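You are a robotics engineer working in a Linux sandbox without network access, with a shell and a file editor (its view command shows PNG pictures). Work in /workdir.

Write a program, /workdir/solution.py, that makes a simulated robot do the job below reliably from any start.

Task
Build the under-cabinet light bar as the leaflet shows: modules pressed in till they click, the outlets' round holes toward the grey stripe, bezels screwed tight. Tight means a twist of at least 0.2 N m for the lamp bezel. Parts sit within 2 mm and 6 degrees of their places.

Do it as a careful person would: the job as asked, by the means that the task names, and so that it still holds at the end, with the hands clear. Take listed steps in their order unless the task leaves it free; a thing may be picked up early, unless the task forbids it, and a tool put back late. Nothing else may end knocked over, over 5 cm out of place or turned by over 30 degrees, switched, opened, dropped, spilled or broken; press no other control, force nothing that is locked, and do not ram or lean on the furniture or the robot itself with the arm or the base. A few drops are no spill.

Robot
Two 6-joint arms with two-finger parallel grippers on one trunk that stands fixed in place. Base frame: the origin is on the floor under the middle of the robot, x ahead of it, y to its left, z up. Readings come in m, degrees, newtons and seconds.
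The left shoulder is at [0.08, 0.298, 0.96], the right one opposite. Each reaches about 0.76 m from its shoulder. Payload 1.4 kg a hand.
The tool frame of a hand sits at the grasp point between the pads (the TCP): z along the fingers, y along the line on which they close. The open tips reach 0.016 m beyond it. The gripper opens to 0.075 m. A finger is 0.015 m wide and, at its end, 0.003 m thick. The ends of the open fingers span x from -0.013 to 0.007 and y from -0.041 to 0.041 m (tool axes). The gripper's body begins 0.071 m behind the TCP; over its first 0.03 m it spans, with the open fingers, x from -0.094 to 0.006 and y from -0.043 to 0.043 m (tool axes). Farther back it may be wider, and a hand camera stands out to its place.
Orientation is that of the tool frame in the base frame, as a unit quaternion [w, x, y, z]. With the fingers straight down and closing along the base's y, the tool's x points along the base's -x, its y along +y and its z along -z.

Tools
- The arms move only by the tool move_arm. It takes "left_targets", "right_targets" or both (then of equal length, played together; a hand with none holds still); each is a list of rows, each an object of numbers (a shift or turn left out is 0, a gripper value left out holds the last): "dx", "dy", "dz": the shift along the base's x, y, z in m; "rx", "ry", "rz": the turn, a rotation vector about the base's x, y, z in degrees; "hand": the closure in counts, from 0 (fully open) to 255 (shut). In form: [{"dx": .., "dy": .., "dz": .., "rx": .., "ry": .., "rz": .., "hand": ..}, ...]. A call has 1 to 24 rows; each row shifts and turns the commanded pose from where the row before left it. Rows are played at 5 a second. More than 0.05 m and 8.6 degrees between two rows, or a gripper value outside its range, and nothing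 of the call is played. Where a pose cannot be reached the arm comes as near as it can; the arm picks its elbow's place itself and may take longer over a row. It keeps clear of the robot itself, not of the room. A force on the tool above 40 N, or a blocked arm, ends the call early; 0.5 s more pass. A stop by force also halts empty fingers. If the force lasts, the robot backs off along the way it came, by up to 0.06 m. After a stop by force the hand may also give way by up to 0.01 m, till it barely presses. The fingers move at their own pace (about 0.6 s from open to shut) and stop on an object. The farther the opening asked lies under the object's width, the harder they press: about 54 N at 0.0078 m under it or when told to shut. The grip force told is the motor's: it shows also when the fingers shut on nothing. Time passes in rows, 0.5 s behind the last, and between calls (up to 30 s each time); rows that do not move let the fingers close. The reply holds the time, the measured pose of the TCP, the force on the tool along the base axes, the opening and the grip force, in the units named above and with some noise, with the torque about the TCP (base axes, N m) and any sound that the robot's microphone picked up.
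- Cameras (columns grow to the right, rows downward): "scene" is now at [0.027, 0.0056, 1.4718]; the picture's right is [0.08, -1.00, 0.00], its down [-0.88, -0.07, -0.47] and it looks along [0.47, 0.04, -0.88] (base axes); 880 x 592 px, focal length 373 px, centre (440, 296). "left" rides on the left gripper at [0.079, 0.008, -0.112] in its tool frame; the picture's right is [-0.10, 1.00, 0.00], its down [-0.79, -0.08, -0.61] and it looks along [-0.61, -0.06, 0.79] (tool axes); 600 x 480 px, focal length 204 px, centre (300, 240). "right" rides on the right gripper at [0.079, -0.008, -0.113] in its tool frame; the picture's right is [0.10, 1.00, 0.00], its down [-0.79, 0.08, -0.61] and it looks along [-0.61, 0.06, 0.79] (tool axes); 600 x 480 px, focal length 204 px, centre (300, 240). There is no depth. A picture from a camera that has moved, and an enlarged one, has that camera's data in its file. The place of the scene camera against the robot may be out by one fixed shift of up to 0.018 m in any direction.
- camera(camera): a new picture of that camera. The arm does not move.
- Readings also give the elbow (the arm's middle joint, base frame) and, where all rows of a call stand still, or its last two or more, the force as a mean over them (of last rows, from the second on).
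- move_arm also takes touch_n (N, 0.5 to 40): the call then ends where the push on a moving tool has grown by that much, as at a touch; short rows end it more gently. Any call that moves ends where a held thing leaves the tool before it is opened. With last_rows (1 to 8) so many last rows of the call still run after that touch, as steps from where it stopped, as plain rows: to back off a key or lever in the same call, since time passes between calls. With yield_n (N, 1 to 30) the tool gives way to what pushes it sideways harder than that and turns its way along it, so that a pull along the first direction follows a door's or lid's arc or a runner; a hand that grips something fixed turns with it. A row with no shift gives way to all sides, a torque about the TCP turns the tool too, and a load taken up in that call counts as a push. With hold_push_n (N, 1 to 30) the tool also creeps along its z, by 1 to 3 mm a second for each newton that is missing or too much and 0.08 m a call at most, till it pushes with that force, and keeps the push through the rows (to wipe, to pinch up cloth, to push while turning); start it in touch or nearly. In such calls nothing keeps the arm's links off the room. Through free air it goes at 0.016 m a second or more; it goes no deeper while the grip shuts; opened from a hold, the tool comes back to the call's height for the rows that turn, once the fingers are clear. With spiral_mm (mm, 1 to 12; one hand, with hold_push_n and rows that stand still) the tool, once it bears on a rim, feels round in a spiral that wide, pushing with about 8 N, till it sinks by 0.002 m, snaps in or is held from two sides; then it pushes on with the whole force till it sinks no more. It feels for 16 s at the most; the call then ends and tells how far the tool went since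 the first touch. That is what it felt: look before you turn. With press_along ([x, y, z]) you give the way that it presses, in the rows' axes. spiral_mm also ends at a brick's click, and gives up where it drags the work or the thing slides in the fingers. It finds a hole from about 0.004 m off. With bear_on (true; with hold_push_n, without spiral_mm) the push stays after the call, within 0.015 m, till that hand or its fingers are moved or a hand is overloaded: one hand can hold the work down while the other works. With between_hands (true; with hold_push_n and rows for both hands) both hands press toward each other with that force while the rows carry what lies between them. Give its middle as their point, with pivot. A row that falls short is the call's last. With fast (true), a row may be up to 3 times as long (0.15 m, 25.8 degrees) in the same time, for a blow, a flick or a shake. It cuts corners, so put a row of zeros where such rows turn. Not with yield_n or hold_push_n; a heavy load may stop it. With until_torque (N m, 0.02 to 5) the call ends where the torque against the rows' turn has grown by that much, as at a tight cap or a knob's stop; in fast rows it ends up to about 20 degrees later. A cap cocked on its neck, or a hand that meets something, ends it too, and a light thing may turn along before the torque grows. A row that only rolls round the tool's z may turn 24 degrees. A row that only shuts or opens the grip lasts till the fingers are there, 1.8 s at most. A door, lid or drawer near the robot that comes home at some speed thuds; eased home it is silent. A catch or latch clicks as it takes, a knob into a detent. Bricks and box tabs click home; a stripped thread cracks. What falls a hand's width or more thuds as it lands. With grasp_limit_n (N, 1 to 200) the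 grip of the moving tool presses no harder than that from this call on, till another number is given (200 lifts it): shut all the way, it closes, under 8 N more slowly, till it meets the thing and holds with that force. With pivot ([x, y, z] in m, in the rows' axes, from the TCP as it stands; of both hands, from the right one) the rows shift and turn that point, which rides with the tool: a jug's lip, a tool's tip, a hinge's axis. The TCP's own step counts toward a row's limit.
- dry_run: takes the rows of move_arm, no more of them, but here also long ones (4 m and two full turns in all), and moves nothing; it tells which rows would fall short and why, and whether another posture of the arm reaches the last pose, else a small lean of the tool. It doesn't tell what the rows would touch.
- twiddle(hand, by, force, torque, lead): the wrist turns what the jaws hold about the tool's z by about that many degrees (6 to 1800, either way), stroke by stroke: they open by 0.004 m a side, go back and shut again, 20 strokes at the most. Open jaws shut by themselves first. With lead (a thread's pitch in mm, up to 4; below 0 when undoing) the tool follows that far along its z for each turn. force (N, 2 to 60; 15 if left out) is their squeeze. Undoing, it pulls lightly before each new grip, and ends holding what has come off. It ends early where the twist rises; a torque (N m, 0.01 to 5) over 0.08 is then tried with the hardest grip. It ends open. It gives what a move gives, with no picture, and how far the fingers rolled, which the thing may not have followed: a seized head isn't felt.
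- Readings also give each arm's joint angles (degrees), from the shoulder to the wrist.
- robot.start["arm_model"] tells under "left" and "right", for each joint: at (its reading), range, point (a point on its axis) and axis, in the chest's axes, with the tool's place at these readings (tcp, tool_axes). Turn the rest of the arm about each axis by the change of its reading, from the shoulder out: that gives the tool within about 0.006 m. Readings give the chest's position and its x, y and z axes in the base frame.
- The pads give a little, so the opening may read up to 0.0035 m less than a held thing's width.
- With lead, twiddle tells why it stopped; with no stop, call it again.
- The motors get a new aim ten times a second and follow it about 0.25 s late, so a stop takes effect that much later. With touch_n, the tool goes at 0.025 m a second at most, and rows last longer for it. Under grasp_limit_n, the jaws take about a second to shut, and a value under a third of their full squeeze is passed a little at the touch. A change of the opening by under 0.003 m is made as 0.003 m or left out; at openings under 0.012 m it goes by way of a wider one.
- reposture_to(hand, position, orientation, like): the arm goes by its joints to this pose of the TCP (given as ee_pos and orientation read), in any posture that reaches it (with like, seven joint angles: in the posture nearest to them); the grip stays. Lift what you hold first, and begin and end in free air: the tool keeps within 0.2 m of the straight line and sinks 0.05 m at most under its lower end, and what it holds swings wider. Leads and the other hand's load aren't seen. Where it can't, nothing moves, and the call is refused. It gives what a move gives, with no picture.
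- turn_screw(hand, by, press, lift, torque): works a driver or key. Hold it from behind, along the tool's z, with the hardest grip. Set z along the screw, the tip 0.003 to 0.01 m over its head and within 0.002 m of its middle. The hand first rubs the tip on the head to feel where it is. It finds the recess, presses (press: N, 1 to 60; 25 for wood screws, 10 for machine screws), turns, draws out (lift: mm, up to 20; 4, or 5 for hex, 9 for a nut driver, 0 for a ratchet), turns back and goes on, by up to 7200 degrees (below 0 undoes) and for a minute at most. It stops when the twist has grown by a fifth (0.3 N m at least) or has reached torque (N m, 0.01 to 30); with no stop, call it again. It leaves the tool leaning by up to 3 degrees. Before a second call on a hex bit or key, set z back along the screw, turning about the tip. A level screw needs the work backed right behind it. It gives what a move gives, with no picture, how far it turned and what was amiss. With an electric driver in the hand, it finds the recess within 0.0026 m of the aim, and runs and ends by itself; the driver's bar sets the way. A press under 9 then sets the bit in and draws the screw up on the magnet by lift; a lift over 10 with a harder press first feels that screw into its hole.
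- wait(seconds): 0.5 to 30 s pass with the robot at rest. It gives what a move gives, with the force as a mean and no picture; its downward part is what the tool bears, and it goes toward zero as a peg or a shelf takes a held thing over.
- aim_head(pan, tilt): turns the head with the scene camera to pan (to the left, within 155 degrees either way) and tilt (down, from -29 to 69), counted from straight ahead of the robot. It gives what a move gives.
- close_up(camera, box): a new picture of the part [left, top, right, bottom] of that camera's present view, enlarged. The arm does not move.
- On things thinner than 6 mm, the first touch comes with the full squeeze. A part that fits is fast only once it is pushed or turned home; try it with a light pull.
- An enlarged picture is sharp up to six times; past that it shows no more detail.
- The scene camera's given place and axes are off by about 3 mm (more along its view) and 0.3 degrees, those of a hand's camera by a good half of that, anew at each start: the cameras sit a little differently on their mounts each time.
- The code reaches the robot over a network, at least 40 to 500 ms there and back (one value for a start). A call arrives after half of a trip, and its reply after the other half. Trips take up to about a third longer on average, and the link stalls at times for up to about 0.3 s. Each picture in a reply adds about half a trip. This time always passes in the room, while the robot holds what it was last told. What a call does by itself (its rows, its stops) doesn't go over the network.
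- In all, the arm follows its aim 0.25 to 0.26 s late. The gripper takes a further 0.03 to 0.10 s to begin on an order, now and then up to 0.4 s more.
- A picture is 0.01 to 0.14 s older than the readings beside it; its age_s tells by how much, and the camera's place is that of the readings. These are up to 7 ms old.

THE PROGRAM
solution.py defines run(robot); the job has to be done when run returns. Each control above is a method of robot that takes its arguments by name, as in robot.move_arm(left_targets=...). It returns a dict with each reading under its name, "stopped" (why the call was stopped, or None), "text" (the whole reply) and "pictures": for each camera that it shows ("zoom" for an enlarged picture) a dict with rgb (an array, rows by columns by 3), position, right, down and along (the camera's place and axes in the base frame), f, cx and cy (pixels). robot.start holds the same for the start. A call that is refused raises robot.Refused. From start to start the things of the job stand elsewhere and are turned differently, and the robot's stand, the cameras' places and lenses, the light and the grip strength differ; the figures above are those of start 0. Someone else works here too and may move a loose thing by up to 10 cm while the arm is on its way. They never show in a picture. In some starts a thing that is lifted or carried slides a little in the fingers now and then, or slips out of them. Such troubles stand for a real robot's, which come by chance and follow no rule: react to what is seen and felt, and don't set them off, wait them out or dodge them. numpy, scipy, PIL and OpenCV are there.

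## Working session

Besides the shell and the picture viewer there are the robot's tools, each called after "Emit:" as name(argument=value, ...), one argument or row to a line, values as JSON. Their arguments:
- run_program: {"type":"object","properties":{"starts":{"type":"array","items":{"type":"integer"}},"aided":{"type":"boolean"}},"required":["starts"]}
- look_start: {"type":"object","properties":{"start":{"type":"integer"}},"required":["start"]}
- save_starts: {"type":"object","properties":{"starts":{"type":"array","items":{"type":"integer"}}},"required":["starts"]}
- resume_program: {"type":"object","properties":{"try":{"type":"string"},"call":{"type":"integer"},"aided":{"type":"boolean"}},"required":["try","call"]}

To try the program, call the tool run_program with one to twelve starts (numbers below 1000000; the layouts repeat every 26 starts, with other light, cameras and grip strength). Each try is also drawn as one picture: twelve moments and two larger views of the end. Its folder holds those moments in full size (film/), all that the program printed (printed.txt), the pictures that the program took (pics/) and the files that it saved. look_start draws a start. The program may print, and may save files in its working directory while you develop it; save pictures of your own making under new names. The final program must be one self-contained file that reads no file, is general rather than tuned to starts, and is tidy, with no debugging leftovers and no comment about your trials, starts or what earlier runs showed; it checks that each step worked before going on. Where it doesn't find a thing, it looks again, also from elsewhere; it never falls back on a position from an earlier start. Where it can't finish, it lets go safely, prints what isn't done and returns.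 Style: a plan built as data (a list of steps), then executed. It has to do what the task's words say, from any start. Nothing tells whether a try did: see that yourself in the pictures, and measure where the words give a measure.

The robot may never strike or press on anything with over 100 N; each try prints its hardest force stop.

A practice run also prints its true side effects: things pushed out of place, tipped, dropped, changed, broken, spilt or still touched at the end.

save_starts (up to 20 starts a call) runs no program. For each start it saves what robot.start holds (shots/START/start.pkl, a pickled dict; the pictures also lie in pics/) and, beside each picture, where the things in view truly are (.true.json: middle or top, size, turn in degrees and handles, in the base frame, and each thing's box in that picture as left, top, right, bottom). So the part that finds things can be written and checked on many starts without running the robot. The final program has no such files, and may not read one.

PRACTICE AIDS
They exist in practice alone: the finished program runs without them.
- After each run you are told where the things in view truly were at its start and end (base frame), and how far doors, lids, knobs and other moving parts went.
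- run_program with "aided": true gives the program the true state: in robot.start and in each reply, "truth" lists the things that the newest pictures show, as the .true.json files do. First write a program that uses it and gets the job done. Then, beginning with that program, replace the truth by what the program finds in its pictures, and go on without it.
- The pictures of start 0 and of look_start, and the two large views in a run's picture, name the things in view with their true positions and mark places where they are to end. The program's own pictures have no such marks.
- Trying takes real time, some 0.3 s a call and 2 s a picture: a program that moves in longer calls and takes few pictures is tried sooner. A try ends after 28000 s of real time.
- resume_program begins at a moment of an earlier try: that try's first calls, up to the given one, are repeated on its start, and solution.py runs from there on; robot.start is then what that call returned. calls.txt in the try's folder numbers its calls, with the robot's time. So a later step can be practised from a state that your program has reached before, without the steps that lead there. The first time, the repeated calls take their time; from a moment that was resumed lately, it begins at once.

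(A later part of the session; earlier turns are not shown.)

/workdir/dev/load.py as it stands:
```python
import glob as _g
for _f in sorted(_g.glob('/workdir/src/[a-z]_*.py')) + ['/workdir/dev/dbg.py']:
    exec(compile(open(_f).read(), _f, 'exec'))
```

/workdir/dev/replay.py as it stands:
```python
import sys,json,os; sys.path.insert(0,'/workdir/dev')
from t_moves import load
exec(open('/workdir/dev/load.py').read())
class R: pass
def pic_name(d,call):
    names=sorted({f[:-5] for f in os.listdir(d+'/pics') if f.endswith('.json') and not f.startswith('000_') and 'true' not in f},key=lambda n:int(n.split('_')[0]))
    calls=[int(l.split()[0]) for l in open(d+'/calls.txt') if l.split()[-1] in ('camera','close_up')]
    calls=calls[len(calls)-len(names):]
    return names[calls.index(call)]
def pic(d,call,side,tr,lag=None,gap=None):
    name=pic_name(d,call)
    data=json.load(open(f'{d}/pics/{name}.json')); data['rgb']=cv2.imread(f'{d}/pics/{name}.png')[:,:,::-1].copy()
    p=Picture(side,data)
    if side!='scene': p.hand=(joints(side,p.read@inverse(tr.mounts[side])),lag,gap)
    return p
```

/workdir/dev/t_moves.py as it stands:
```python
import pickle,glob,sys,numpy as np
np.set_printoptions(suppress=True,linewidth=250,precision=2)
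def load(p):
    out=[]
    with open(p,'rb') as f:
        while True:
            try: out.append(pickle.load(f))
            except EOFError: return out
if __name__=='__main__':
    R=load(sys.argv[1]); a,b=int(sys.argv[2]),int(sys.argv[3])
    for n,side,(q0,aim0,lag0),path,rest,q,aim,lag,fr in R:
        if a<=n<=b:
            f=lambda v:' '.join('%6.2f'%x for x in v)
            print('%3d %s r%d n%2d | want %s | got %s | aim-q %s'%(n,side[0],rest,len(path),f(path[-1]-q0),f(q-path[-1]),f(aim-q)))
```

```bash
cd /workdir; cat src/k_main.py; cat src/g_planner.py
```

```text
# ---------------------------------------------------------------- the job

MOST_TROUBLES = 9


class Builder(Fitter):
    """Carries out the plan's steps, and picks up again after whatever goes wrong."""

    def __init__(self, robot, plan):
        super().__init__(robot)
        self.plan, self.step = plan, plan[0]
        self.done, self.placed = set(), {}
        self.troubles, self.doubts = collections.Counter(), collections.Counter()
        self.informed = False

    def open_steps(self):
        return [step for step in self.plan if step.name not in self.done]

    def done_steps(self, but=None):
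        return [step for step in self.plan if step.name in self.done and step is not but]

    def take_stock(self):
        self.tracker.built = assembled(self.done_steps())
        self.needed = collections.Counter(step.kind for step in self.open_steps() if step.name not in self.placed)

    def build(self):
        while steps := self.open_steps():
            try:
                if not self.informed:
                    self.regain()
                self.carry_out(steps[0])
                ckpt(self, len(self.done))  #D
            except (Trouble, self.robot.Refused) as trouble:
                print(f"{steps[0].name}: {trouble}")
                self.informed = False
                self.mishaps.append(self.arm.pose())
                self.troubles[steps[0].name] += 1
                if isinstance(trouble, Astray):
                    self.give_up_seat()
                ckpt(self, "t%d" % sum(self.troubles.values()))  #D
                if self.troubles[steps[0].name] >= MOST_TROUBLES:
                    return

    def carry_out(self, step):
        log("=====", step.name)  #D
        self.step = step
        if step.name in self.placed:
            self.return_to(step)
        else:
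            for arm in self.arms.values():
                arm.clicks = 0
            if step.kind in ("lamp", "reflector"):
                self.gather(self.plan)
            arm, seat = self.fetch(step)
            if step.base:
                self.check_base(arm, seat, step.base)
            step.place(self, arm, step.kind, seat)
            self.placed[step.name] = seat
        step.secure(self, self.arm, step.kind, self.placed[step.name])
        del self.placed[step.name]
        self.done.add(step.name)
        self.tracker.forget()
        self.take_stock()

    def check_base(self, arm, seat, base):
        """Takes up the step beneath again, if its part doesn't seem to lie as it was left."""
        if self.doubts[base.name] < 2 and not self.still_lies(arm, seat, base, self.done_steps(but=base)):
            self.doubts[base.name] += 1
            self.done.remove(base.name)
            self.placed[base.name] = base.seat
            raise Trouble(f"the {base.name} needs another look")

    def return_to(self, step):
        """Makes sure that a part that was left in its seat is still there."""
        seat, inside = self.placed[step.name], ENTRIES[step.kind].inside
        side, pose = next(self.viewpoints(self.tracker.bar() @ seat))
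        arm = self.call_up(side)
        arm.spread(OPEN)
        self.travel(arm, pose)
        play = (2, 2, inside / 2 + 1, 4, 4, 2)
        if step.kind in LOOSE or self.clicks:
            return
        if not self.inspect_seat(arm, step.kind, seat, play, inside + 0.5, inside / 3):
            raise Astray(f"the {step.kind} lies askew")

    def give_up_seat(self):
        """The part is to be taken up again from where it lies."""
        if self.tracker.holder == "bar":
            self.parts.append(Part(self.step.kind, self.tracker.bar() @ self.tracker.part(), checked=True))
        del self.placed[self.step.name]

    def free_hand(self):
        """Lets go of whatever is held where it can't fall, and lifts the hand clear."""
        arm, step = self.arm, self.step
        arm.note(self.robot.wait(seconds=1))
        if self.held and arm.gap < self.held_gap - 5 * MM:
            log("LOST", self.held.kind, rel(arm.pose() @ self.tracker.part()))  #D
            if self.held.kind == step.kind and norm(self.offset(arm, step.seat)[:2, 3]) < 25 * MM:
                self.placed[step.name] = step.seat
            self.held = None
            self.tracker.forget()
        if self.held and self.held.kind == step.kind and self.entered(arm, step.kind, step.seat, 1.5):
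            self.placed[step.name] = step.seat
            self.release(arm)
        elif self.held:
            self.put_by(arm, next(other for other in [step, *self.plan] if other.kind == self.held.kind))
        else:
            arm.spread(min(OPEN, arm.gap + 8 * MM))
        if arm.pose()[2, 3] < BAR_Z + 0.07:
            arm.rise(30 * MM)

    def regain(self):
        """Frees the hands and finds out anew where everything is."""
        self.free_hand()
        self.take_stock()
        if not self.calibrated:
            self.calibrate()
        self.survey()
        self.informed = True
        if not self.done and not self.troubles: ckpt(self, 0)  #D

    def withdraw(self):
        """Leaves both hands empty and clear of the work."""
        for _ in range(3):
            try:
                self.free_hand()
                if self.calibrated:
                    self.park(self.arm)
                return
            except (Trouble, self.robot.Refused) as trouble:
                print(f"withdrawing: {trouble}")


def make_plan():
    """The leaflet's steps. Seats are in the housing's axes: x away from the grey stripe, y to the left."""
    def seat(y, z, yaw=0):
        return upright(0, y * MM, z * MM, yaw)

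    cover, click = (Fitter.slide_on, Fitter.push_flush), (Fitter.press_in, Fitter.click_home)
    plan = [Step("left end cover", "cover", seat(222.75, -30), *cover),
            Step("right end cover", "cover", seat(-222.75, -30, 180), *cover)]
    modules = [("first outlet", "outlet"), ("second outlet", "outlet"), ("USB module", "usb"), ("switch", "switch")]
    plan += [Step(name, kind, seat(y, -21.2, 180), *click) for (name, kind), y in zip(modules, POCKETS)]
    for kind, z, *how in (("lamp", 0, *click), ("reflector", 16.5, Fitter.lay_in, Fitter.check_lying),
                          ("lens", 23, Fitter.lay_on, Fitter.check_lying),
                          ("bezel", 0, Fitter.put_over, Fitter.screw_tight)):
        bases = plan[-3:] if plan[-1].kind in LOOSE else [None] * 3
        plan += [Step(f"{where} {kind}", kind, seat(y, z), *how, base)
                 for where, y, base in zip(("left", "middle", "right"), SOCKETS, bases)]
    return plan


def run(robot):
    builder = Builder(robot, make_plan())
    builder.build()
    builder.withdraw()
    left = [step.name for step in builder.open_steps()]
    print(f"Not done: {', '.join(left)}." if left else "The light bar is built.")
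# ---------------------------------------------------------------- choosing grasps

GRID = 2 * MM
GRID_CORNER, GRID_SIZE = np.array([-0.1, -0.8]), (520, 800)
PLATFORM_X, PLATFORM_Z = 0.17, 0.905
TIP, PAD = np.array([7, 0, 15.5]) * MM, np.array([0.5, 0, 9]) * MM
PINCH_HEIGHT = {"lamp": 9, "reflector": 3.5, "lens": 5, "bezel": 22, "outlet": 24, "usb": 24, "switch": 24,
                "cover": 20, **{form: SHAPES[form].pinch / MM - 9 for form in FALLS}}
LOWEST_PINCH = {"lamp": 6, **dict.fromkeys(MODULES, 20.5)}
OPENING = {"lamp": 54, "reflector": 54, "lens": 54, "bezel": 72, "outlet": 56, "usb": 56, "switch": 56, "cover": 36,
           **{form: min(72, np.ptp(SHAPES[form].corners[:, 1]) / MM + 20) for form in FALLS}}
ONE_WAY = ("cover", *FALLS)
SYMMETRY = {"lamp": 36, "reflector": 36, "lens": 36, "bezel": 36, "outlet": 1, "usb": 2, "switch": 2, "cover": 1}
TILTS = np.arange(-12, 61, 3.0)
LEAN = 7.0
NOWHERE, DETOUR = 1000.0, 7.0

# In mm over its seat, a part enters at height, comes to rest at floor and counts as in from inside on,
# if it seems to be no farther aside than this. It is tipped about an edge at reach from its middle,
# and dipped in so far back.
Entry = collections.namedtuple("Entry", "height floor inside aside reach back")
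ENTRIES = {"cover": Entry(24, 12, 17, 4, -20, 10), "lamp": Entry(5.8, 0, 5, 2.5, 19, 3.5),
           "reflector": Entry(4.1, 0, 2.4, 2.5, -9, 2.5), "lens": Entry(5, 0, 5.5, 3.5, 0, 0),
           "bezel": Entry(36, 6, 8.5, 2.5, 0, 0), **dict.fromkeys(MODULES, Entry(21.2, 0, 4.5, 6, 22, 5))}
Step = collections.namedtuple("Step", "name kind seat place secure base", defaults=[None])
Grasp = collections.namedtuple("Grasp", "cost side opening heading tilt bank")


def finger_points(gap):
    half = gap / MM / 2
    outline = [(7.2, 15.5, 2.8), (1, 15.5, 2.8), (-6, 15.5, 2.8), (7.4, 8, 4.3), (-11, 8, 4.3), (7.5, -2, 6),
               (-19, -2, 6), (7.6, -12, 8), (-26, -12, 8), (8, -26, 14), (-36, -26, 14), (8, -42, 21), (-48, -42, 21),
               (8.5, -60, 29), (-60, -60, 29)]
    return np.array([(x, side * (half + y), z) for side in (-1, 1) for x, z, thick in outline
                     for y in (0, thick)]) * MM


def body_points(side):
    """The gripper's body, the camera and its boom in the tool frame."""
    view, up = np.array([-0.61, 0, 0.79]), np.array([0.79, 0, 0.61])
    camera = np.array([79, 8 if side == "left" else -8, -112]) - 12 * view
    cube = [camera + a * view + b * up + (0, c, 0) for a, b, c in itertools.product((-13, 0, 13), repeat=3)]
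    boom = np.linspace(camera + 6 * up, (0, 0, -150), 6)
    body = list(itertools.product((-94, -45, 9), (-48, -24, 0, 24, 48), (-71, -101)))
    return np.vstack([cube, boom, body]) * MM


def reach_cost(side, poses):
    q, spare = solve(side, poses[:, :3, :3], poses[:, :3, 3])
    slack = np.minimum(q - JOINT_LOW, JOINT_HIGH - q)[:, [0, 1, 3, 4, 5]].min(1)
    return (NOWHERE * ((spare < 7 * MM) | (slack < 7)) + np.interp(spare / MM, (7, 10, 16, 26), (7, 2.5, 0.8, 0))
            + np.clip(1 - slack / 25, 0, 1) * 2 + (q[:, 5] / 100) ** 2)


class Room:
    """The height of everything on the table, to keep the hands off it."""

    def __init__(self, clutter, things, shunned=()):
        x, y = GRID_CORNER[:, None, None] + GRID * np.indices(GRID_SIZE)
        pixels = np.dstack([AREA_Y[1] - y, AREA_X[1] - x]).astype(np.float32) * MAP_SCALE
        self.top = cv2.remap(clutter, pixels, None, cv2.INTER_NEAREST, borderMode=cv2.BORDER_REPLICATE)
        self.top += np.float32(TABLE_Z)
        self.top[x < PLATFORM_X] = PLATFORM_Z
        hulls = [apply(pose, hull) for shape, pose in things for hull in shape.hulls]
        for hull in sorted(hulls, key=lambda corners: corners[:, 2].max()):
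            outline = cv2.convexHull(np.rint(16 * (hull[:, 1::-1] - GRID_CORNER[::-1]) / GRID).astype(np.int32))
            cv2.fillConvexPoly(self.top, outline, float(hull[:, 2].max()), shift=4)
        self.shunned, self._widened = shunned, {}

    def height(self, points, margin):
        """The greatest height within the margin (mm) round each point."""
        if margin not in self._widened:
            disc = cv2.getStructuringElement(cv2.MORPH_ELLIPSE, (2 * round(margin * MM / GRID) + 1,) * 2)
            self._widened[margin] = cv2.dilate(self.top, disc)
        cells = np.clip(np.rint((points[..., :2] - GRID_CORNER) / GRID).astype(int), 0, np.array(GRID_SIZE) - 1)
        return self._widened[margin][cells[..., 0], cells[..., 1]]

    def headroom(self, poses, points, margin):
        """For each tool pose, how far the lowest of its points stays above things."""
        world = points @ poses[:, :3, :3].transpose(0, 2, 1) + poses[:, None, :3, 3]
        return (world[..., 2] - self.height(world, margin)).min(1)

    def cost(self, side, poses, gap):
        """How awkward tool poses are: by reach, joint limits, nearness to things, and earlier trouble there."""
        cost = reach_cost(side, poses)
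        within = cost < NOWHERE
        poses, fingers, body = poses[within], finger_points(gap), body_points(side)
        tight = self.headroom(poses, body, 6) / MM
        near = NOWHERE * ((tight < 2) | (self.headroom(poses, fingers, 0) < 1 * MM))
        near += np.clip(1 - tight / 15, 0, 1) * 4 + np.clip(1 - self.headroom(poses, body, 20) / 0.02, 0, 1) * 1.5
        for margin, price in ((2, 3), (4, 1), (8, 0.5)):
            near += price * (self.headroom(poses, fingers, margin) < 0)
        for pose in self.shunned:
            alike = np.einsum("nij,ij->n", poses[:, :3, :3], pose[:3, :3]) > 1 + 2 * math.cos(15 * DEG)
            near += 2 * (alike & (abs(poses[:, :3, 3] - pose[:3, 3]) < (0.03, 0.03, 0.08)).all(1))
        cost[within] += near
        return cost

    def open_spots(self, bar, count):
        """Places before the housing with the most bare table round them."""
        room = ndimage.distance_transform_edt(self.top < TABLE_Z + 1 * MM) * GRID
        x, y = GRID_CORNER[:, None, None] + GRID * np.indices(GRID_SIZE)
        worth = np.minimum(room, 0.075) - 0.08 * np.hypot(x - 0.39, y)
        worth[(x < 0.29) | (x > bar[0, 3]) | (abs(y - bar[1, 3]) > 0.26) | (room < 0.036)] = -1
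        spots = []
        while len(spots) < count and worth.max() > -1:
            best = np.unravel_index(worth.argmax(), worth.shape)
            spots.append((x[best], y[best], room[best]))
            worth[np.hypot(x - x[best], y - y[best]) < 0.035] = -1
        return spots


def tipped(pivot, toward, angle):
    """The motion that tips things about a point so that their side in that direction goes down."""
    rotation = rot(np.cross((0, 0, 1), toward) * angle * DEG)
    return frame(pivot - rotation @ pivot, rotation)


def width_of(form, heading):
    """A part's width between fingers whose heading is given in the part's axes."""
    return np.ptp(SHAPES[form].corners[:, int(abs(wrap(heading, 180)) < 45 or form in ONE_WAY)]) - 1.4 * MM * ("bezel" in form)


def skew_of(form, heading):
    """By how much the fingers are turned against a part's faces."""
    return 0 * heading if form in ROUND else wrap(heading, 180 if form in ONE_WAY else 90)


def grasp_pose(form, heading, tilt, bank=0.0):
    """The tool's pose in a part's axes."""
    rotation = attitude(heading, tilt, bank)
    if form in FALLS:
        return frame((0, 0, SHAPES[form].pinch) - rotation @ PAD, rotation)
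    short = 7 * np.clip(1 - tilt / 45, 0.1, 1)
    height = PINCH_HEIGHT[form] + (0.3 * max(0, tilt - 35) if form == "bezel" else 0)
    return frame(turn(2, heading) @ (-short * MM, 0, height * MM) - rotation @ TIP, rotation)


@functools.lru_cache(None)
def square_grasps(form):
    """Headings, tilts and tool poses of the grasps that leave a part as it stands."""
    step = 10 if form in ROUND else 180 if form in ONE_WAY else 90
    tilts = np.arange(-48, 61, 2.0) if form in FALLS else TILTS
    angles = np.array(list(itertools.product(np.arange(0.0, 360, step), tilts)))
    return angles, np.array([grasp_pose(form, *pair) for pair in angles])


@functools.lru_cache(None)
def skewed_grasps(form):
    """Grasps that reach farther but twist or tilt the part, with what that costs."""
    steepest = {"cover": 35, "reflector": 10, "lens": 10}.get(form, 15)
    angles = np.array([(heading, tilt, bank) for heading in np.arange(0, 360, 7.5) for tilt in TILTS[TILTS > 15]
                       for bank in np.linspace(-steepest, steepest, 11) if abs(skew_of(form, heading)) < 55])
    poses = np.array([grasp_pose(form, *three) for three in angles])
    fingers = finger_points(OPENING[form] * MM if form in ROUND else OPEN)
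    fingers = np.vstack([fingers, (fingers[:-2] + fingers[2:])[fingers[:-2, 1] * fingers[2:, 1] > 0] / 2])
    up = np.array([turn(2, heading) @ turn(0, bank)[:, 2] for heading, _, bank in angles])
    points = fingers @ poses[:, :3, :3].transpose(0, 2, 1) + poses[:, None, :3, 3]
    depth = np.max([SHAPES[form].depth(points + back * MM * up[:, None]).max(1) for back in (0, 8, 16, 24)], 0)
    twist, tilt = (35, 14) if form == "cover" else (22, 7)
    price = 1 + (skew_of(form, angles[:, 0]) / twist) ** 2 + (angles[:, 2] / tilt) ** 2
    free = depth < -3 * MM
    return angles[free], poses[free], (price + np.clip(depth / MM + 6, 0, None))[free]


def mount_costs(room, side, step, bar, poses):
    """How awkward it is to fit a step's part with the tool at these poses in the part's axes."""
    seat = raised(bar @ step.seat, 13 * MM if step.kind == "cover" else 0)
    width = 42 * MM if step.kind in MODULES else width_of(step.kind, 0)
    cost = room.cost(side, seat @ poses, width + (0 if step.kind in MODULES else 6 * MM))
    entry = ENTRIES[step.kind]
    rim, hover = (raised(bar @ step.seat, (entry.height + up) * MM) for up in (0, 10))
    hover = tipped(hover[:3, 3], outward(side, seat), LEAN * np.sign(entry.reach)) @ hover
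    cost = np.max([cost, reach_cost(side, rim @ poses), reach_cost(side, hover @ poses)], 0)
    spare = np.min([solve(side, way[:, :3, :3], way[:, :3, 3])[1] for way in (rim @ poses, hover @ poses)], 0)
    cost += np.interp(spare / MM, (12, 20, 32, 45), (3, 1.5, 0.5, 0))
    tilt = np.arccos(-poses[:, 2, 2].clip(-1, 1)) / DEG
    return cost + ((tilt - 12) / 18) ** 2 + NOWHERE * (tilt > 46)


def turn_costs(room, side, form, bar, poses):
    """Places to set a fallen part down turned, with their costs for each tool pose in the part's axes."""
    shape, tipping = SHAPES[form], frame(rotation=turn(1, -FALLS[form].angle))
    corners = apply(tipping, shape.corners)
    landing = shifted(tipping, -np.r_[apply(tipping, shape.middle)[:2], corners[:, 2].min()])
    places = np.array([upright(x, y, TABLE_Z, yaw) @ landing
                       for x, y, _ in room.open_spots(bar, 8) for yaw in range(0, 360, 15)]).reshape(-1, 4, 4)
    costs = np.full((len(places), len(poses)), NOWHERE)
    for k in np.flatnonzero((landing @ poses)[:, 2, 2] < -0.4):
        costs[:, k] = room.cost(side, places @ poses[k], OPENING[form] * MM)
    for margin, price in ((6, NOWHERE), (20, 2)):
        costs += price * (room.headroom(places, shape.corners, margin) < -1 * MM)[:, None]
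    return costs, places


def onward_costs(room, step, form, bar):
    """For each arm and square grasp, the cost of turning a fallen part, or of fitting an upright one."""
    _, poses = square_grasps(form)
    if form in FALLS:
        return {side: turn_costs(room, side, form, bar, poses)[0].min(0, initial=NOWHERE) for side in SIDES}
    folds = SYMMETRY[form]
    return {side: np.tile(mount_costs(room, side, step, bar, poses).reshape(folds, -1).min(0), folds)
            for side in SIDES}


def detour_cost(form, onward):
    """From what cost on it is better to set a part down and take it anew than to go on with it."""
    return 3 * DETOUR if form in FALLS else np.clip(min(map(np.min, onward.values())) + 4, DETOUR, 3 * DETOUR)


def choose_grasp(room, form, pose, onward):
    """The best grasp of a part; onward gives what would follow each square grasp, if not a detour."""
    angles, poses = square_grasps(form)
    openings = [(OPENING[form] * MM, 0), ((OPENING[form] - 7) * MM, 2.5)]
    found, easiest, detour = [], NOWHERE, detour_cost(form, onward)
    for side, (opening, narrow) in itertools.product(SIDES, openings):
        cost = room.cost(side, pose @ poses, opening) + narrow
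        easiest = min(easiest, cost.min())
        cost += np.minimum(onward[side], detour + (angles[:, 1] / 30) ** 2)
        found.append(Grasp(cost.min(), side, opening, *angles[cost.argmin()], 0.0))
    if easiest > 4:
        angles, poses, price = skewed_grasps(form)
        for side, (opening, narrow) in itertools.product(SIDES, openings if form in ROUND else [(OPEN, 0)]):
            cost = room.cost(side, pose @ poses, opening) + narrow + price + detour + (angles[:, 1] / 30) ** 2
            found.append(Grasp(cost.min(), side, opening, *angles[cost.argmin()]))
    return min(found)


def choose_spot(room, bar, side, form, held, onward):
    """Where and how turned to set a held part down, so that it can be taken up and fitted."""
    _, poses = square_grasps(form)
    usable = {arm: onward[arm] < NOWHERE for arm in SIDES}
    yaws, tool = np.arange(0, 360, 10), inverse(held)
    tool = raised(tool, max(0, 1.5 * MM - apply(tool, finger_points(OPENING[form] * MM))[:, 2].min()))
    best = (3 * NOWHERE, None)
    for x, y, free in room.open_spots(bar, 14):
        places = np.array([upright(x, y, TABLE_Z, yaw) for yaw in yaws])
        cost = room.cost(side, places @ tool, OPENING[form] * MM)
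        cost += np.clip((0.065 if form == "cover" else 0.05) - free, 0, 1) * 150
        corners = SHAPES[form].corners
        cost += 2 * NOWHERE * (room.headroom(places, corners, 6) < -1 * MM)
        again = None
        for k in np.argsort(cost):
            if cost[k] >= best[0]:
                break
            if again is None or form not in ROUND:
                again = min((room.cost(arm, places[k] @ poses[usable[arm]], OPENING[form] * MM)
                             + onward[arm][usable[arm]]).min(initial=40) for arm in SIDES)
            if cost[k] + again < best[0]:
                best = (cost[k] + again, places[k])
    return best


def any_spot(room, bar, side, form, held):
    """A pose in which the held part or the fingers touch the table, however the part may then lie."""
    x, y, _ = (room.open_spots(bar, 1) or [(0.35, bar[1, 3], 0)])[0]
    tool = frame(rotation=attitude(heading_of(outward(side, upright(x, y, 0))), 15))
    lowest = apply(tool, np.vstack([apply(held, SHAPES[form].corners), TIP]))[:, 2].min()
    return shifted(tool @ held, (x, y, TABLE_Z - lowest))


def choose_drag(room, form, pose):
    """Cost, arm, pose of the shut fingers on a far part's top, and the shift that brings the part nearer."""
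    corners = SHAPES[form].corners
    radius = np.ptp(corners[corners[:, 2] > height_of(form) - 0.1 * MM, :2], axis=0).min() / 2
    options = []
    for side, beyond in itertools.product(SIDES, (1.2, 0.8, 0.4, 0)):
        away = outward(side, pose)
        rotations = [attitude(heading_of(away) + turned, tilt, bank) for turned in range(-60, 61, 6)
                     for tilt in range(24, 61, 4) for bank in range(-66, 67, 6)]
        touch = pose[:3, 3] + beyond * radius * away + (0, 0, height_of(form))
        poses = np.array([frame(touch - rotation @ TIP, rotation) for rotation in rotations])
        costs = room.cost(side, poses, 0) + 6 * (1.2 - beyond)
        for turned, length in itertools.product((0, -25, 25, -50, 50), (0.035, 0.02)):
            shift = turn(2, turned) @ away * -length
            places = np.array([shifted(pose, shift * share) for share in (0.5, 1)])
            blocked = room.headroom(places, corners, 8).min() < -1 * MM
            cost = room.cost(side, shifted(poses[costs.argmin()], shift)[None], 0)[0] + NOWHERE * blocked
            options.append((costs.min() + cost + abs(turned) / 10 - 200 * length, side, poses[costs.argmin()], shift))
    return min(options, key=lambda option: option[0])


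def choose_stroke(room, side, kind, place, opening):
    """Headings, clockwise, and the tilt for the longest easy stroke round a part."""
    headings = heading_of(outward(side, place)) - yaw_of(place) + np.arange(90, -91, -6)
    options = []
    for tilt in np.arange(0, 43, 3):
        poses = np.array([place @ grasp_pose(kind, heading, tilt) for heading in headings])
        costs = room.cost(side, poses, opening)
        for count in range(5, 19):
            worst = np.lib.stride_tricks.sliding_window_view(costs, count).max(1)
            first = worst.argmin()
            options.append((worst[first] + 70 / count + (tilt / 25) ** 2, tilt, first, count))
    _, tilt, first, count = min(options)
    return headings[first:first + count], tilt
```

```bash
cd /workdir; cat src/c_vision.py src/e_arm.py
```

```text
# ---------------------------------------------------------------- pictures

View = collections.namedtuple("View", "camera hand")


class Picture:
    """One camera picture with the camera's place as the robot reads it."""

    def __init__(self, camera, data):
        self.camera = camera
        self.rgb = np.asarray(data["rgb"])
        self.f, self.centre = float(data["f"]), np.array([data["cx"], data["cy"]], float)
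        u, _, vt = np.linalg.svd(np.array([data["right"], data["down"], data["along"]], float).T)
        self.read = frame(data["position"], u @ vt)
        self.image = cv2.GaussianBlur(self.rgb.astype(np.float32), (0, 0), 0.8)
        self.size = np.array(self.rgb.shape[1::-1])
        self.hand = None
        self._field = None

    def project(self, points):
        return self.centre + self.f * points[..., :2] / np.maximum(points[..., 2:], 1e-3)

    def inside(self, points, border=3):
        uv = self.project(points)
        return (points[..., 2] > 0.03) & ((uv > border) & (uv < self.size - border)).all(-1)

    def sample(self, uv, image=None):
        maps = (uv - 0.5).astype(np.float32).reshape(-1, uv.shape[-2], 2)
        values = cv2.remap(self.image if image is None else image, maps, None, cv2.INTER_LINEAR,
                           borderMode=cv2.BORDER_REPLICATE)
        return values.reshape(*uv.shape[:-1], -1)

    def normals(self, points, tangents):
        along = unit(self.project(points + 1e-4 * tangents) - self.project(points))
        return np.c_[along[:, 1], -along[:, 0]]

    def field(self):
        """Edge direction (as a doubled angle) and brightness slope, both scaled to at most one."""
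        if self._field is None:
            self._field = edge_field(self.image)
        return self._field

    def masked(self, mask):
        """This picture with no edges where the mask is 0."""
        other = copy.copy(self)
        other._field = self.field() * mask[..., None]
        return other

    def trace(self, points, normals, polarity, reach):
        """Pixel offsets along the normals to the likeliest edges, and those edges' strength."""
        steps = np.arange(-math.ceil(reach) - 2, math.ceil(reach) + 2.1, 0.5)
        lines = self.project(points)[:, None] + steps[:, None] * normals[:, None]
        across = normals[:, None, ::-1] * (1, -1)
        profile = sum(self.sample(lines + k * across) for k in (-1.2, 0, 1.2)) / 3
        slope = profile[:, 3:] - profile[:, :-3]
        size = np.sqrt((slope ** 2).mean(2))
        size = np.where(slope.sum(2) * polarity[:, None] < 0, 0.1 * size, size)
        steps = steps[:-3] + 0.75
        strength = size / (size + 3 + 0.03 * profile[:, 1:-2].mean(2))
        peak = (size[:, 1:-1] >= size[:, :-2]) & (size[:, 1:-1] > size[:, 2:])
        score = peak * (strength ** 2 * size ** 0.25 * np.exp(-0.5 * (steps / reach) ** 2))[:, 1:-1]
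        rows, best = np.arange(len(points)), score.argmax(1) + 1
        a, b, c = size[rows, best - 1], size[rows, best], size[rows, best + 1]
        offset = steps[best] + 0.25 * np.clip((a - c) / np.minimum(a - 2 * b + c, -1e-6), -1, 1)
        brighter = slope[rows, best].mean(1) / (profile[rows, best + 1].mean(1) + 10)
        return offset + 0.45 * np.tanh(2 * brighter), strength[rows, best] * peak[rows, best - 1]


def edge_field(image, blur=1.0):
    image = cv2.GaussianBlur(image, (0, 0), 0.7)
    gx, gy = cv2.Sobel(image, cv2.CV_32F, 1, 0) / 8, cv2.Sobel(image, cv2.CV_32F, 0, 1) / 8
    xx, yy, xy = (gx * gx).mean(2), (gy * gy).mean(2), (gx * gy).mean(2)
    power = xx + yy + (1.5 + 0.02 * image.mean(2)) ** 2
    field = np.dstack([(xx - yy) / power, 2 * xy / power, gx.mean(2) / np.sqrt(power), gy.mean(2) / np.sqrt(power)])
    return cv2.GaussianBlur(field, (0, 0), blur)


def edge_code(normals, polarity):
    """What edge_field holds on an ideal edge."""
    x, y, signed = normals[:, 0], normals[:, 1], abs(polarity)
    return np.c_[(x * x - y * y) * (1 - signed), 2 * x * y * (1 - signed), x * polarity, y * polarity]


def visible_edges(picture, shape, pose, blockers=()):
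    """A shape's edges in camera axes; pose and the blockers' poses are in camera axes too."""
    edges = shape.edges(inverse(pose)[:3, 3])
    edges[:, :3], edges[:, 3:6] = apply(pose, edges[:, :3]), edges[:, 3:6] @ pose[:3, :3].T
    edges = edges[picture.inside(edges[:, :3])]
    for other, place, margin in blockers:
        back = inverse(place)
        edges = edges[~other.hides(apply(back, edges[:, :3]), back[:3, 3], margin)]
    return edges


def shift_scores(picture, edges, shifts):
    """How well the edges lie on the picture's edges after each of the shifts (camera axes)."""
    edges = edges[::max(1, len(edges) // 150)]
    code = edge_code(picture.normals(edges[:, :3], edges[:, 3:6]), edges[:, 6]) * edges[:, 7:]
    points = edges[None, :, :3] + shifts[:, None]
    values = picture.sample(picture.project(points), picture.field()) * picture.inside(points)[..., None]
    return np.einsum("snk,nk->s", values, code) / edges[:, 7].sum()


def peaks(scores, count, width=3):
    """Indices of the highest local maxima of an array."""
    found = np.argwhere(scores == ndimage.maximum_filter(scores, width, mode="nearest"))
    return found[np.argsort(-scores[tuple(found.T)])[:count]]
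# ---------------------------------------------------------------- arms

FRICTION = np.array([0.36, 1.4, 0.7, 0.68, 0.66, 0.58])
STIFFNESS = np.array([80, 80, 80, 10, 10, 10]) * DEG
PARK_JOINTS = {"left": np.array([55.0, 10, 90, 75, 0, 0]), "right": np.array([-55.0, 10, 90, 75, 0, 0])}
LEAST_BEND = 18.0
OPEN = 75 * MM
DOWN = np.array([0, 0, -1.0])


class Trouble(Exception):
    """Something didn't go as it should."""


def read_pose(reply, side):
    w, x, y, z = reply[side + "_orientation"]
    return frame(reply[side + "_ee_pos"], Rotation.from_quat([x, y, z, w]).as_matrix())


def counts(gap):
    return float(np.clip(255 * (1 - gap / OPEN), 0, 255))


class Arm:
    """Moves one arm to true poses, leading each joint by its friction."""

    def __init__(self, robot, tracker, side):
        self.robot, self.tracker, self.side = robot, tracker, side
        self.q = joints(side, read_pose(robot.start, side))
        self.aim, self.lag = self.q.copy(), np.zeros(6)
        self.friction = FRICTION.copy()
        self.doubt = np.array([np.diag([0.5, (0.3 * friction) ** 2]) for friction in FRICTION])
        self.reply, self.gap, self.clicks = robot.start, robot.start[side + "_finger_gap"], 0
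        model, eye = robot.start["arm_model"][side], Picture(side, robot.start["pictures"][side])
        chest = frame(robot.start["chest position"], np.array(robot.start["chest axes"]).T)
        u, _, vt = np.linalg.svd(np.array(model["tool_axes"]).T)
        tracker.mounts[side] = inverse(chest @ frame(model["tcp"], u @ vt)) @ eye.read

    def pose(self):
        return self.tracker.tool(self.side, self.q, self.lag)

    def view(self):
        """A stand-in for a picture taken now, to tell where things would show."""
        return View(self.side, (self.q, self.lag, self.gap))

    def wanted(self, pose):
        """The joint readings at which the tool truly has this pose."""
        true = joints(self.side, pose, LEAST_BEND)
        return true - self.tracker.offsets(self.side, true, self.lag)

    def note(self, reply):
        q = joints(self.side, read_pose(reply, self.side))
        self.tracker.arm_moved(self.side, np.maximum(abs(q - self.q) - 0.1, 0))
        self.q, self.reply, self.gap = q, reply, reply[self.side + "_finger_gap"]
        self.clicks += bool(re.search(r"heard:.*(snap|click)", reply["text"]))
        if reply["stopped"]:
            self.restart()

    def restart(self):
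        """After a stop the robot aims at where the tool is."""
        self.aim = self.q.copy()
        self.doubt[:, 0, 0] += 2

    def line(self, pose, start=None, step=25 * MM):
        """Joint readings along a straight way."""
        start = self.pose() if start is None else start
        shift, spin = pose[:3, 3] - start[:3, 3], rotvec(pose[:3, :3] @ start[:3, :3].T)
        n = max(1, math.ceil(norm(shift) / step), math.ceil(norm(spin) / (5 * DEG)))
        return [self.wanted(frame(start[:3, 3] + shift * k / n, rot(spin * k / n) @ start[:3, :3]))
                for k in range(1, n + 1)]

    def sweep(self, goal, start=None, pace=1.0):
        """Joint readings along a way on which all joints turn evenly."""
        start = self.q if start is None else start
        n = 1
        while True:
            path = [start + (goal - start) * k / n for k in range(n + 1)]
            longest = max(self._steps(a, b) for a, b in zip(path, path[1:])) / pace
            if longest <= 1:
                return path[1:]
            n = math.ceil(n * longest)

    def _steps(self, a, b):
        distance, angle = apart(forward(self.side, a), forward(self.side, b))
        return max(distance / 0.045, angle / 8)

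    def strain(self, q, point, force):
        """How far the soft joints' aim must lie beyond them for a point of the tool to push so."""
        return jacobian(self.side, q, point)[:3].T @ force / STIFFNESS

    def rows(self, path, point=(0, 0, 0), force=(0, 0, 0)):
        """Rows for a way of joint readings; the commanded pose is taken to follow them."""
        rows, last = [], self.q
        for q in path:
            moving = np.clip(abs(q - last) / 0.15, 0, 1)
            self.lag = self.lag + moving * (np.sign(q - last) - self.lag)
            rows += self.rows_to(q + self.lag * self.friction + (self.strain(q, point, force) if any(force) else 0))
            last = q
        return rows

    def rows_to(self, aim):
        rows = []
        for q in self.sweep(aim, self.aim):
            a, b = forward(self.side, self.aim), forward(self.side, q)
            values = np.r_[b[:3, 3] - a[:3, 3], rotvec(b[:3, :3] @ a[:3, :3].T) / DEG]
            rows.append(dict(zip(("dx", "dy", "dz", "rx", "ry", "rz"), map(float, values))))
            self.aim = q.copy()
        return rows

    def play(self, rows, may_stop=False, **options):
        """Plays rows and tells whether all of them ran."""
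        for first in range(0, len(rows), 24):
            self.note(self.robot.move_arm(**{self.side + "_targets": rows[first:first + 24]}, **options))
            if self.reply["stopped"] and may_stop:
                return False
            if self.reply["stopped"]:
                raise Trouble(f"the {self.side} arm was stopped: {self.reply['stopped']}")
        return True

    def follow(self, path, rest=3):
        """Goes a way through free air."""
        start = self.q
        before = (self.q, self.aim, self.lag)  #D
        self.play(self.rows(path) + [{}] * rest)
        moves(self, before, path, rest)  #D
        if rest > 1:
            self.learn(start, path[-1])

    def learn(self, start, goal):
        """Where the joints came to rest tells of their true aim and their friction."""
        error = self.q - goal
        if apart(forward(self.side, self.q), forward(self.side, goal))[0] > 0.03:
            self.restart()
            raise Trouble(f"the {self.side} arm didn't get where it was sent")
        self.doubt[:, 0, 0] += 0.02 + np.minimum(abs(self.q - start) / 120, 0.4)
        self.doubt[:, 1, 1] += (0.03 * FRICTION) ** 2
        sliding = ((self.q - start) * self.lag > 0.3) | (error * self.lag < -0.15)
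        for k in np.flatnonzero(sliding & (abs(self.lag) > 0.9)):
            slope = np.array([1, -self.lag[k]])
            gain = self.doubt[k] @ slope / (slope @ self.doubt[k] @ slope + 0.1)
            self.doubt[k] -= np.outer(gain, slope @ self.doubt[k])
            self.aim[k], self.friction[k] = (self.aim[k], self.friction[k]) + gain * np.clip(error[k], -2, 2)
        self.friction = np.clip(self.friction, 0.3 * FRICTION, 2 * FRICTION)

    def go(self, pose, step=25 * MM, rest=3):
        self.follow(self.line(pose, step=step), rest)

    def rise(self, height, step=10 * MM):
        self.go(raised(self.pose(), height), step, rest=2)

    def bear(self, keys, point, rest=1, **options):
        """Goes through pairs of a pose and the force with which a point of the tool is to push there."""
        rows = []
        self.lag[1] = 1
        for pose, force in keys:
            q = self.wanted(pose)
            rows += self.rows_to(q + self.lag * self.friction * (1, 1, 1, 0, 0, 0) + self.strain(q, point, force))
        return self.play(rows + [{}] * rest, **options)

    def firm_push(self, pose, point, force):
        """The straightest push with this downward force that the soft joints can give, if there is one."""
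        q, away = self.wanted(pose), outward(self.side, pose)
        for slant in np.arange(0, 0.46, 0.05):
            push = force * (DOWN + slant * away)
            distance, angle = apart(forward(self.side, q), forward(self.side, q + self.strain(q, point, push)))
            if distance < 0.122 and angle < 18:
                return push
        return None

    def relax(self):
        """Stops pushing, and stays."""
        self.play(self.rows_to(self.q + np.clip(self.aim - self.q, -0.5 * self.friction, 0.5 * self.friction)) + [{}])

    def spread(self, gap):
        if abs(gap - self.gap) > 1.5 * MM:
            self.play([{"hand": counts(gap)}])

    def shut(self, force):
        self.play([{"hand": 255}, {}], grasp_limit_n=force)

    def picture(self, around=None, radius=None):
        """The hand camera's whole view, or an enlarged one round a point in the camera's axes."""
        if around is None:
            data = self.robot.camera(camera=self.side)["pictures"][self.side]
        else:
            whole = self.robot.start["pictures"][self.side]
            size = np.array(np.shape(whole["rgb"])[1::-1])
            middle = np.array([whole["cx"], whole["cy"]]) + whole["f"] * around[:2] / around[2]
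            half = size / size[1] * np.clip(whole["f"] * radius / around[2], size[1] / 12, size[1] / 2.2)
            middle = np.clip(middle, half + 0.01, size - half - 0.01)
            data = enlarge(self.robot, self.side, middle - half, middle + half)
        picture = Picture(self.side, data)
        q = joints(self.side, picture.read @ inverse(self.tracker.mounts[self.side]))
        picture.hand = (q, self.lag.copy(), self.gap)
        return picture


def enlarge(robot, camera, low, high):
    return robot.close_up(camera=camera, box=[float(v) for v in (*low, *high)])["pictures"]["zoom"]


def move_both(left, right, left_path, right_path):
    starts = left.q, right.q
    rows = [left.rows(left_path), right.rows(right_path)]
    count = max(map(len, rows)) + 3
    rows = [own + [{}] * (count - len(own)) for own in rows]
    for first in range(0, count, 24):
        reply = left.robot.move_arm(left_targets=rows[0][first:first + 24], right_targets=rows[1][first:first + 24])
        left.note(reply)
        right.note(reply)
        if reply["stopped"]:
            raise Trouble(f"the arms were stopped: {reply['stopped']}")
    left.learn(starts[0], left_path[-1])
    right.learn(starts[1], right_path[-1])
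```

```bash
cd /workdir; cat /tmp/lc.py; cat dev/dbg.py; ls runs | tail -8; grep -n "isn't\|askew\|doesn't" runs/037_start28/out.txt | head -30; ls runs/037_start28 | head -60
```

```text
import sys; sys.path.insert(0,'/workdir/dev')
exec(open('/workdir/dev/replay.py').read())
class Dummy:
    Refused=KeyError
    start=None
def cell(run,k):
    return restore(Dummy(),'/workdir/runs/%s/ck_%s.pkl'%(run,k))
"""development helpers, exec'd after the sources"""
import pickle, os, time, glob, sys, traceback
np.set_printoptions(suppress=True, linewidth=250, precision=1)
_dev = {'n': 0, 'robot': None}
def log(*a): print('%4d' % (_dev['robot'].n if _dev['robot'] else 0), *a)
def overlay(tr, picture, whats, up=1.5):
    im = cv2.resize(picture.rgb[:, :, ::-1], None, fx=up, fy=up, interpolation=cv2.INTER_CUBIC)
    for what in whats:
        e = tr.edges(picture, what)
        for u, v in picture.project(e[:, :3]) * up - 0.5:
            cv2.circle(im, (int(u * 16), int(v * 16)), 14, (255, 0, 255) if what == 'part' else (0, 160, 0), -1, cv2.LINE_AA, 4)
    return im
def _name(tag):
    os.makedirs('fits', exist_ok=True); return 'fits/%04d_%s.jpg' % (_dev['robot'].n, tag)
def keep(rgb, tag): cv2.imwrite(_name(tag), rgb[:, :, ::-1], [1, 85])
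def shown(tr, pictures, share, housing, wide):
    cv2.imwrite(_name('look'), np.hstack([overlay(tr, p, ['bar', 'part'] if wide else ['part'], 720 / p.size[1]) for p in pictures]), [1, 85])
    log('  look %.2f' % share, tr.state[PART_STATE], *(['bar %.2f' % housing, tr.state[BAR_STATE]] if wide else []))
def rel(T):
    return np.r_[T[:3, 3] * 1000, rotvec(T[:3, :3]) / DEG].round(1)
class Counted:
    def __init__(self, robot, n=0): self.__dict__.update(robot=robot, n=n, time=0); _dev['robot'] = self
    def __getattr__(self, k):
        v = getattr(self.robot, k)
        if not callable(v) or k == 'Refused': return v
        def call(**a):
            self.__dict__['n'] += 1
            r = v(**a); self.__dict__['time'] = r.get('time_s', self.time)
            for l in r['text'].split('\n'):
                if k == 'move_arm' and not l.startswith(('left_', 'right_', 'left joints', 'right joints', 'chest', 'head', 'time_s', 'truth', 'stops so far')): log('  **', l[:260])
            return r
        return call
def ckpt(cell, name):
    r = cell.robot
    for a in cell.arms.values(): a.reply = {k: v for k, v in a.reply.items() if k != 'pictures'}
    state = dict(n=r.n, start=r.start, tracker=dict(cell.tracker.__dict__), arms={s: {k: v for k, v in a.__dict__.items() if k not in ('robot', 'tracker')} for s, a in cell.arms.items()},
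                 cell={k: v for k, v in cell.__dict__.items() if k not in ('robot', 'tracker', 'arms', 'arm', 'plan', 'step')}, side=cell.arm.side, step=cell.step.name)
    class P(pickle.Pickler):
        def persistent_id(self, o):
            if isinstance(o, Shape):
                for k, s in SHAPES.items():
                    if s is o: return ('shape', k)
            if type(o).__name__ in ('Part', 'Shape', 'Picture'): return ('obj', type(o).__name__, id(o), {k: None if k == '_field' else v for k, v in o.__dict__.items()})
    with open('ck_%s.pkl' % name, 'wb') as f: P(f).dump(state)
    log('CKPT', name, 't=%.0f' % r.time)
    if name == _dev.get('last'): raise SystemExit
def restore(robot, path, Cell=None):
    memo = {}
    class U(pickle.Unpickler):
        def persistent_load(self, p):
            if p[0] == 'shape': return SHAPES[p[1]]
            if p[2] not in memo: memo[p[2]] = object.__new__(globals()[p[1]]); memo[p[2]].__dict__.update(p[3])
            return memo[p[2]]
    state = U(open(path, 'rb')).load()
    r = Counted(robot, state['n']); r.__dict__['start'] = state['start']
    cell = Builder(r, make_plan()); cell.__dict__.update(state['cell']); cell.tracker.__dict__.update(state['tracker'])
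    for s, a in cell.arms.items(): a.__dict__.update(state['arms'][s])
    cell.arm = cell.arms[state.get('side', 'left')]
    if 'step' in state: cell.step = next(s for s in cell.plan if s.name == state['step'])
    else:
        k = 18 - sum(cell.needed.values()); cell.done = {s.name for s in cell.plan[:k]}; cell.informed = cell.calibrated = True; cell.take_stock()
    return cell
def truth(robot, *names, camera='scene'):
    for t in robot.camera(camera=camera).get('truth', []):
        if any(n in t['name'] for n in names): log('   T', t['name'], t['centre'], t['yaw'], t['tilt'], {k: v for k, v in t.items() if k not in ('name', 'centre', 'size', 'yaw', 'tilt', 'foot_top_z', 'box')})
def quiet():
    """keeps the tool's reply short: the log goes to out.txt"""
    sys.stdout = open('out.txt', 'w', buffering=1)
def moves(arm, before, path, rest):
    with open('moves.pkl', 'ab') as f: pickle.dump((_dev['robot'].n, arm.side, before, np.array(path), rest, arm.q, arm.aim, arm.lag, arm.friction), f)
def full(robot, last=None, c=None):
    quiet(); _dev['last'] = last
    try:
        if c is None: c = Builder(Counted(robot), make_plan())
        c.build(); c.withdraw(); log('FINISHED' if not c.open_steps() else 'GAVE UP')
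    except SystemExit: pass
    except BaseException:
        print(traceback.format_exc()); ckpt(c, 'end')
    return c
def again(robot, folder, k, last=None):
    return full(robot, last, restore(robot, '/workdir/runs/%s/ck_%s.pkl' % (folder, k)))
def stash(cell, part, picture):
    tr = cell.tracker
    with open('exam_%04d.pkl' % _dev['robot'].n, 'wb') as f:
        pickle.dump(dict(state=tr.state, cov=tr.cov, mounts=tr.mounts, done=[s.name for s in cell.done_steps()], form=part.form, pose=part.pose, camera=picture.camera, hand=picture.hand,
                         data=dict(rgb=picture.rgb, f=picture.f, cx=picture.centre[0], cy=picture.centre[1], position=picture.read[:3, 3], right=picture.read[:3, 0], down=picture.read[:3, 1], along=picture.read[:3, 2])), f)
036_start36
036_start37
036_start38
036_start52
037_start26
037_start28
037_start29
037_start33
117:left end cover: the cover doesn't go into its seat
530:right reflector: the housing isn't where it was
calls.txt
ck_0.pkl
ck_1.pkl
ck_10.pkl
ck_11.pkl
ck_12.pkl
ck_13.pkl
ck_14.pkl
ck_15.pkl
ck_16.pkl
ck_17.pkl
ck_18.pkl
ck_2.pkl
ck_3.pkl
ck_4.pkl
ck_5.pkl
ck_6.pkl
ck_7.pkl
ck_8.pkl
ck_9.pkl
ck_t1.pkl
ck_t2.pkl
film
film.png
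fits
moves.pkl
out.txt
pics
printed.txt
solution.py
```

```bash
cd /workdir; cat dev/replay.py; cat dev/brief.sh; cat dev/stats.py; grep -n " far " runs/037_start26/out.txt | awk '{print}' | head -40
```

```text
import sys,json,os; sys.path.insert(0,'/workdir/dev')
from t_moves import load
exec(open('/workdir/dev/load.py').read())
class R: pass
def pic_name(d,call):
    names=sorted({f[:-5] for f in os.listdir(d+'/pics') if f.endswith('.json') and not f.startswith('000_') and 'true' not in f},key=lambda n:int(n.split('_')[0]))
    calls=[int(l.split()[0]) for l in open(d+'/calls.txt') if l.split()[-1] in ('camera','close_up')]
    calls=calls[len(calls)-len(names):]
    return names[calls.index(call)]
def pic(d,call,side,tr,lag=None,gap=None):
    name=pic_name(d,call)
    data=json.load(open(f'{d}/pics/{name}.json')); data['rgb']=cv2.imread(f'{d}/pics/{name}.png')[:,:,::-1].copy()
    p=Picture(side,data)
    if side!='scene': p.hand=(joints(side,p.read@inverse(tr.mounts[side])),lag,gap)
    return p
# sh dev/brief.sh RUN : the main events of each start
for d in /workdir/runs/$1_start*; do echo "#### $(basename $d)"; grep -v "^ *[0-9]* *\(look\|settle\|bear\|sunk\|sighted\|shut\|mount\|choose\|set down\|in?\|sits\|press\|turned\|stroke\|tips\|on?\|head:\|=====\|calibrated\|beneath\)\|heard: snap\|torque grew\|CKPT\|^    \|^  File" $d/out.txt | cut -c1-${2:-150}; grep CKPT $d/out.txt | awk '{printf "%s:%s@%s ", $3, substr($4,3), $1}'; echo; done
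"""python dev/stats.py RUN : per step: takes, insert tries, presses, final offset"""
import glob,re,sys,numpy as np
np.set_printoptions(suppress=True,precision=1,linewidth=200)
P=[];B=[]
for f in sorted(glob.glob('/workdir/runs/%s_*/out.txt'%sys.argv[1])):
    print('##',f.split('/')[-2]); cur=None; out=[]
    def flush():
        if cur: out.append('%s:%s'%(cur[0],''.join(cur[1])))
    for l in open(f):
        w=l.split()
        if '===== ' in l: flush(); n=l.split('===== ')[1].split(); cur=[(n[0][0]+n[-1][:3]),[]]
        if cur is None or len(w)<2: continue
        if w[1]=='shut': cur[1].append('T')
        if w[1] in('in?','on?'): cur[1].append('i')
        if w[1]=='tips': cur[1].append('p')
        if w[1]=='squared': cur[1].append('q')
        if w[1]=='press' and w[-1]=='True': cur[1].append('c'+w[2])
        if w[1]=='turned': last=w[2]; 
        if 'torque grew' in l: cur[1].append('!')
        if w[1]=='turned' and cur[1] and cur[1][-1]=='!': cur[1].append(w[2])
        if w[1]=='sits':
            v=np.array(re.findall(r'\[([^\]]*)\]',l)[0].split(),float); cur[1].append('s' if abs(v[:3]).max()<1.15 and abs(v[3:]).max()<2 else 's(%.1f %.1f %.1f %.0f)'%(*v[:3],abs(v[3:]).max()))
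        if w[1]=='look':
            P.append((float(w[2]),f.split('/')[-2],w[0],cur[0]))
            if 'bar' in w: B.append((float(w[w.index('bar')+1]),f.split('/')[-2],w[0],cur[0]))
        if 'heard' in l and 'snap' not in l: cur[1].append('<'+l.split('heard:')[1].strip()[:30]+'>')
    flush(); print(' '.join(out))
for n,L in(('part',P),('bar',B)):
    L.sort(); print(n,len(L),np.percentile([x[0] for x in L],[5,25,50]).round(2).tolist(),*['%.2f %s:%s %s;'%(a,b[9:],c,d) for a,b,c,d in L[:10]])
7:  35   far 0.74 0.74 jump 6.3
85: 161   far 0.68 0.69 jump 0.9
172: 270   far 0.70 0.71 jump 0.7
176: 278   far 0.76 0.78 jump 0.7
220: 346   far 0.77 0.81 jump 3.1
267: 411   far 0.76 0.76 jump 0.0
272: 416   far 0.72 0.73 jump 0.0
287: 437   far 0.71 0.70 jump 0.9
376: 561   far 0.68 0.68 jump 0.0
402: 598   far 0.50 0.57 jump 11.2
480: 721   far 0.75 0.76 jump 1.7
495: 741   far 0.74 0.74 jump 2.3
589: 937   far 0.75 0.75 jump 0.0
641:1059   far 0.75 0.73 jump 0.1
645:1063   far 0.77 0.77 jump 0.0
649:1069   far 0.77 0.78 jump 0.0
```

```bash
cd /workdir; sed -n 392,412p runs/037_start26/out.txt | cut -c1-200; grep -n " far " runs/037_start33/out.txt | head -30; ls runs/037_start26/fits | sed -n 1,400p | grep "059\|060"; ls runs/037_start33/fits | grep "033\|034"
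```

```text
 581   bear [-0.5 -0.2  1.  -0.  -7.4  0.1] [ 2.3 -0.2 -3. ]
 582   bear [ 1.9  0.3 -0.1 -0.  -7.9  0.2] [ 3.   0.1 -3. ]
 583   bear [-0.1  0.5 -0.8  0.1 -0.7  0.3] [ 0.  0. -3.]
 586   look 0.88 [ 0.2  0.1 -0.7  0.   0.7  0. ] bar 0.83 [525.5 118.3  -0.5]
 586   in? [ 0.1 -0.   0.7 -0.1 -0.1  0.1]
 592   look 0.86 [-0.1 -0.1  0.5 -0.2 -0.2  0. ] bar 0.84 [526.  118.   -0.5]
 592   sits [-0.1 -0.1  0.5 -0.2 -0.2 -0. ]
 592 CKPT 10 t=1101
 592 ===== middle reflector
 592 choose reflector [642.5 437.3   0. ] left [ 1.3 54.  10.  30.   0. ]
 598   far 0.50 0.57 jump 11.2
 598   look 0.50 [-1.7  2.   0.1  0.   0.   0. ] bar 0.57 [521.5 119.2  -0.7]
 598   sighted reflector [-1.7  2.   0.1  0.   0.   0. ] facing 1.00
 598   settle [-1.  -0.1 21.1]
 599   settle [ 1.  -2.  -0.3]
 601   look 0.80 [-1.9  1.2  0.1  0.   0.   0. ]
 601   settle [ 1.1 -1.1 -1.7]
 602   shut 37.8
 604   look 0.88 [-0.8 -0.   0.4  0.5  0.4  0. ]
 604   mount cost 1.1 of 9.0 held [ 0.2  0.1  4.3  0.6 -0.8 -0.2]
 608   look 0.86 [-1.  -0.1  0.5  0.5  0.5 -0. ]
121: 216   far 0.63 0.74 jump 2.0
160: 275   far 0.75 0.75 jump 0.0
197: 335   far 0.47 0.64 jump 10.9
227: 374   far 0.73 0.74 jump 0.5
242: 394   far 0.72 0.72 jump 0.0
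248: 402   far 0.76 0.76 jump 0.0
255: 408   far 0.66 0.67 jump 1.8
283: 466   far 0.72 0.72 jump 0.1
334: 538   far 0.77 0.77 jump 0.0
340: 544   far 0.77 0.78 jump 1.2
413: 654   far 0.77 0.78 jump 0.7
610:1076   far 0.71 0.70 jump 0.4
626:1103   far 0.76 0.76 jump 2.4
0060_look.jpg
0592_look.jpg
0598_look.jpg
0601_look.jpg
0604_look.jpg
0608_look.jpg
1059_look.jpg
1060_look.jpg
0034_look.jpg
0335_look.jpg
0338_look.jpg
0341_look.jpg
0346_look.jpg
```

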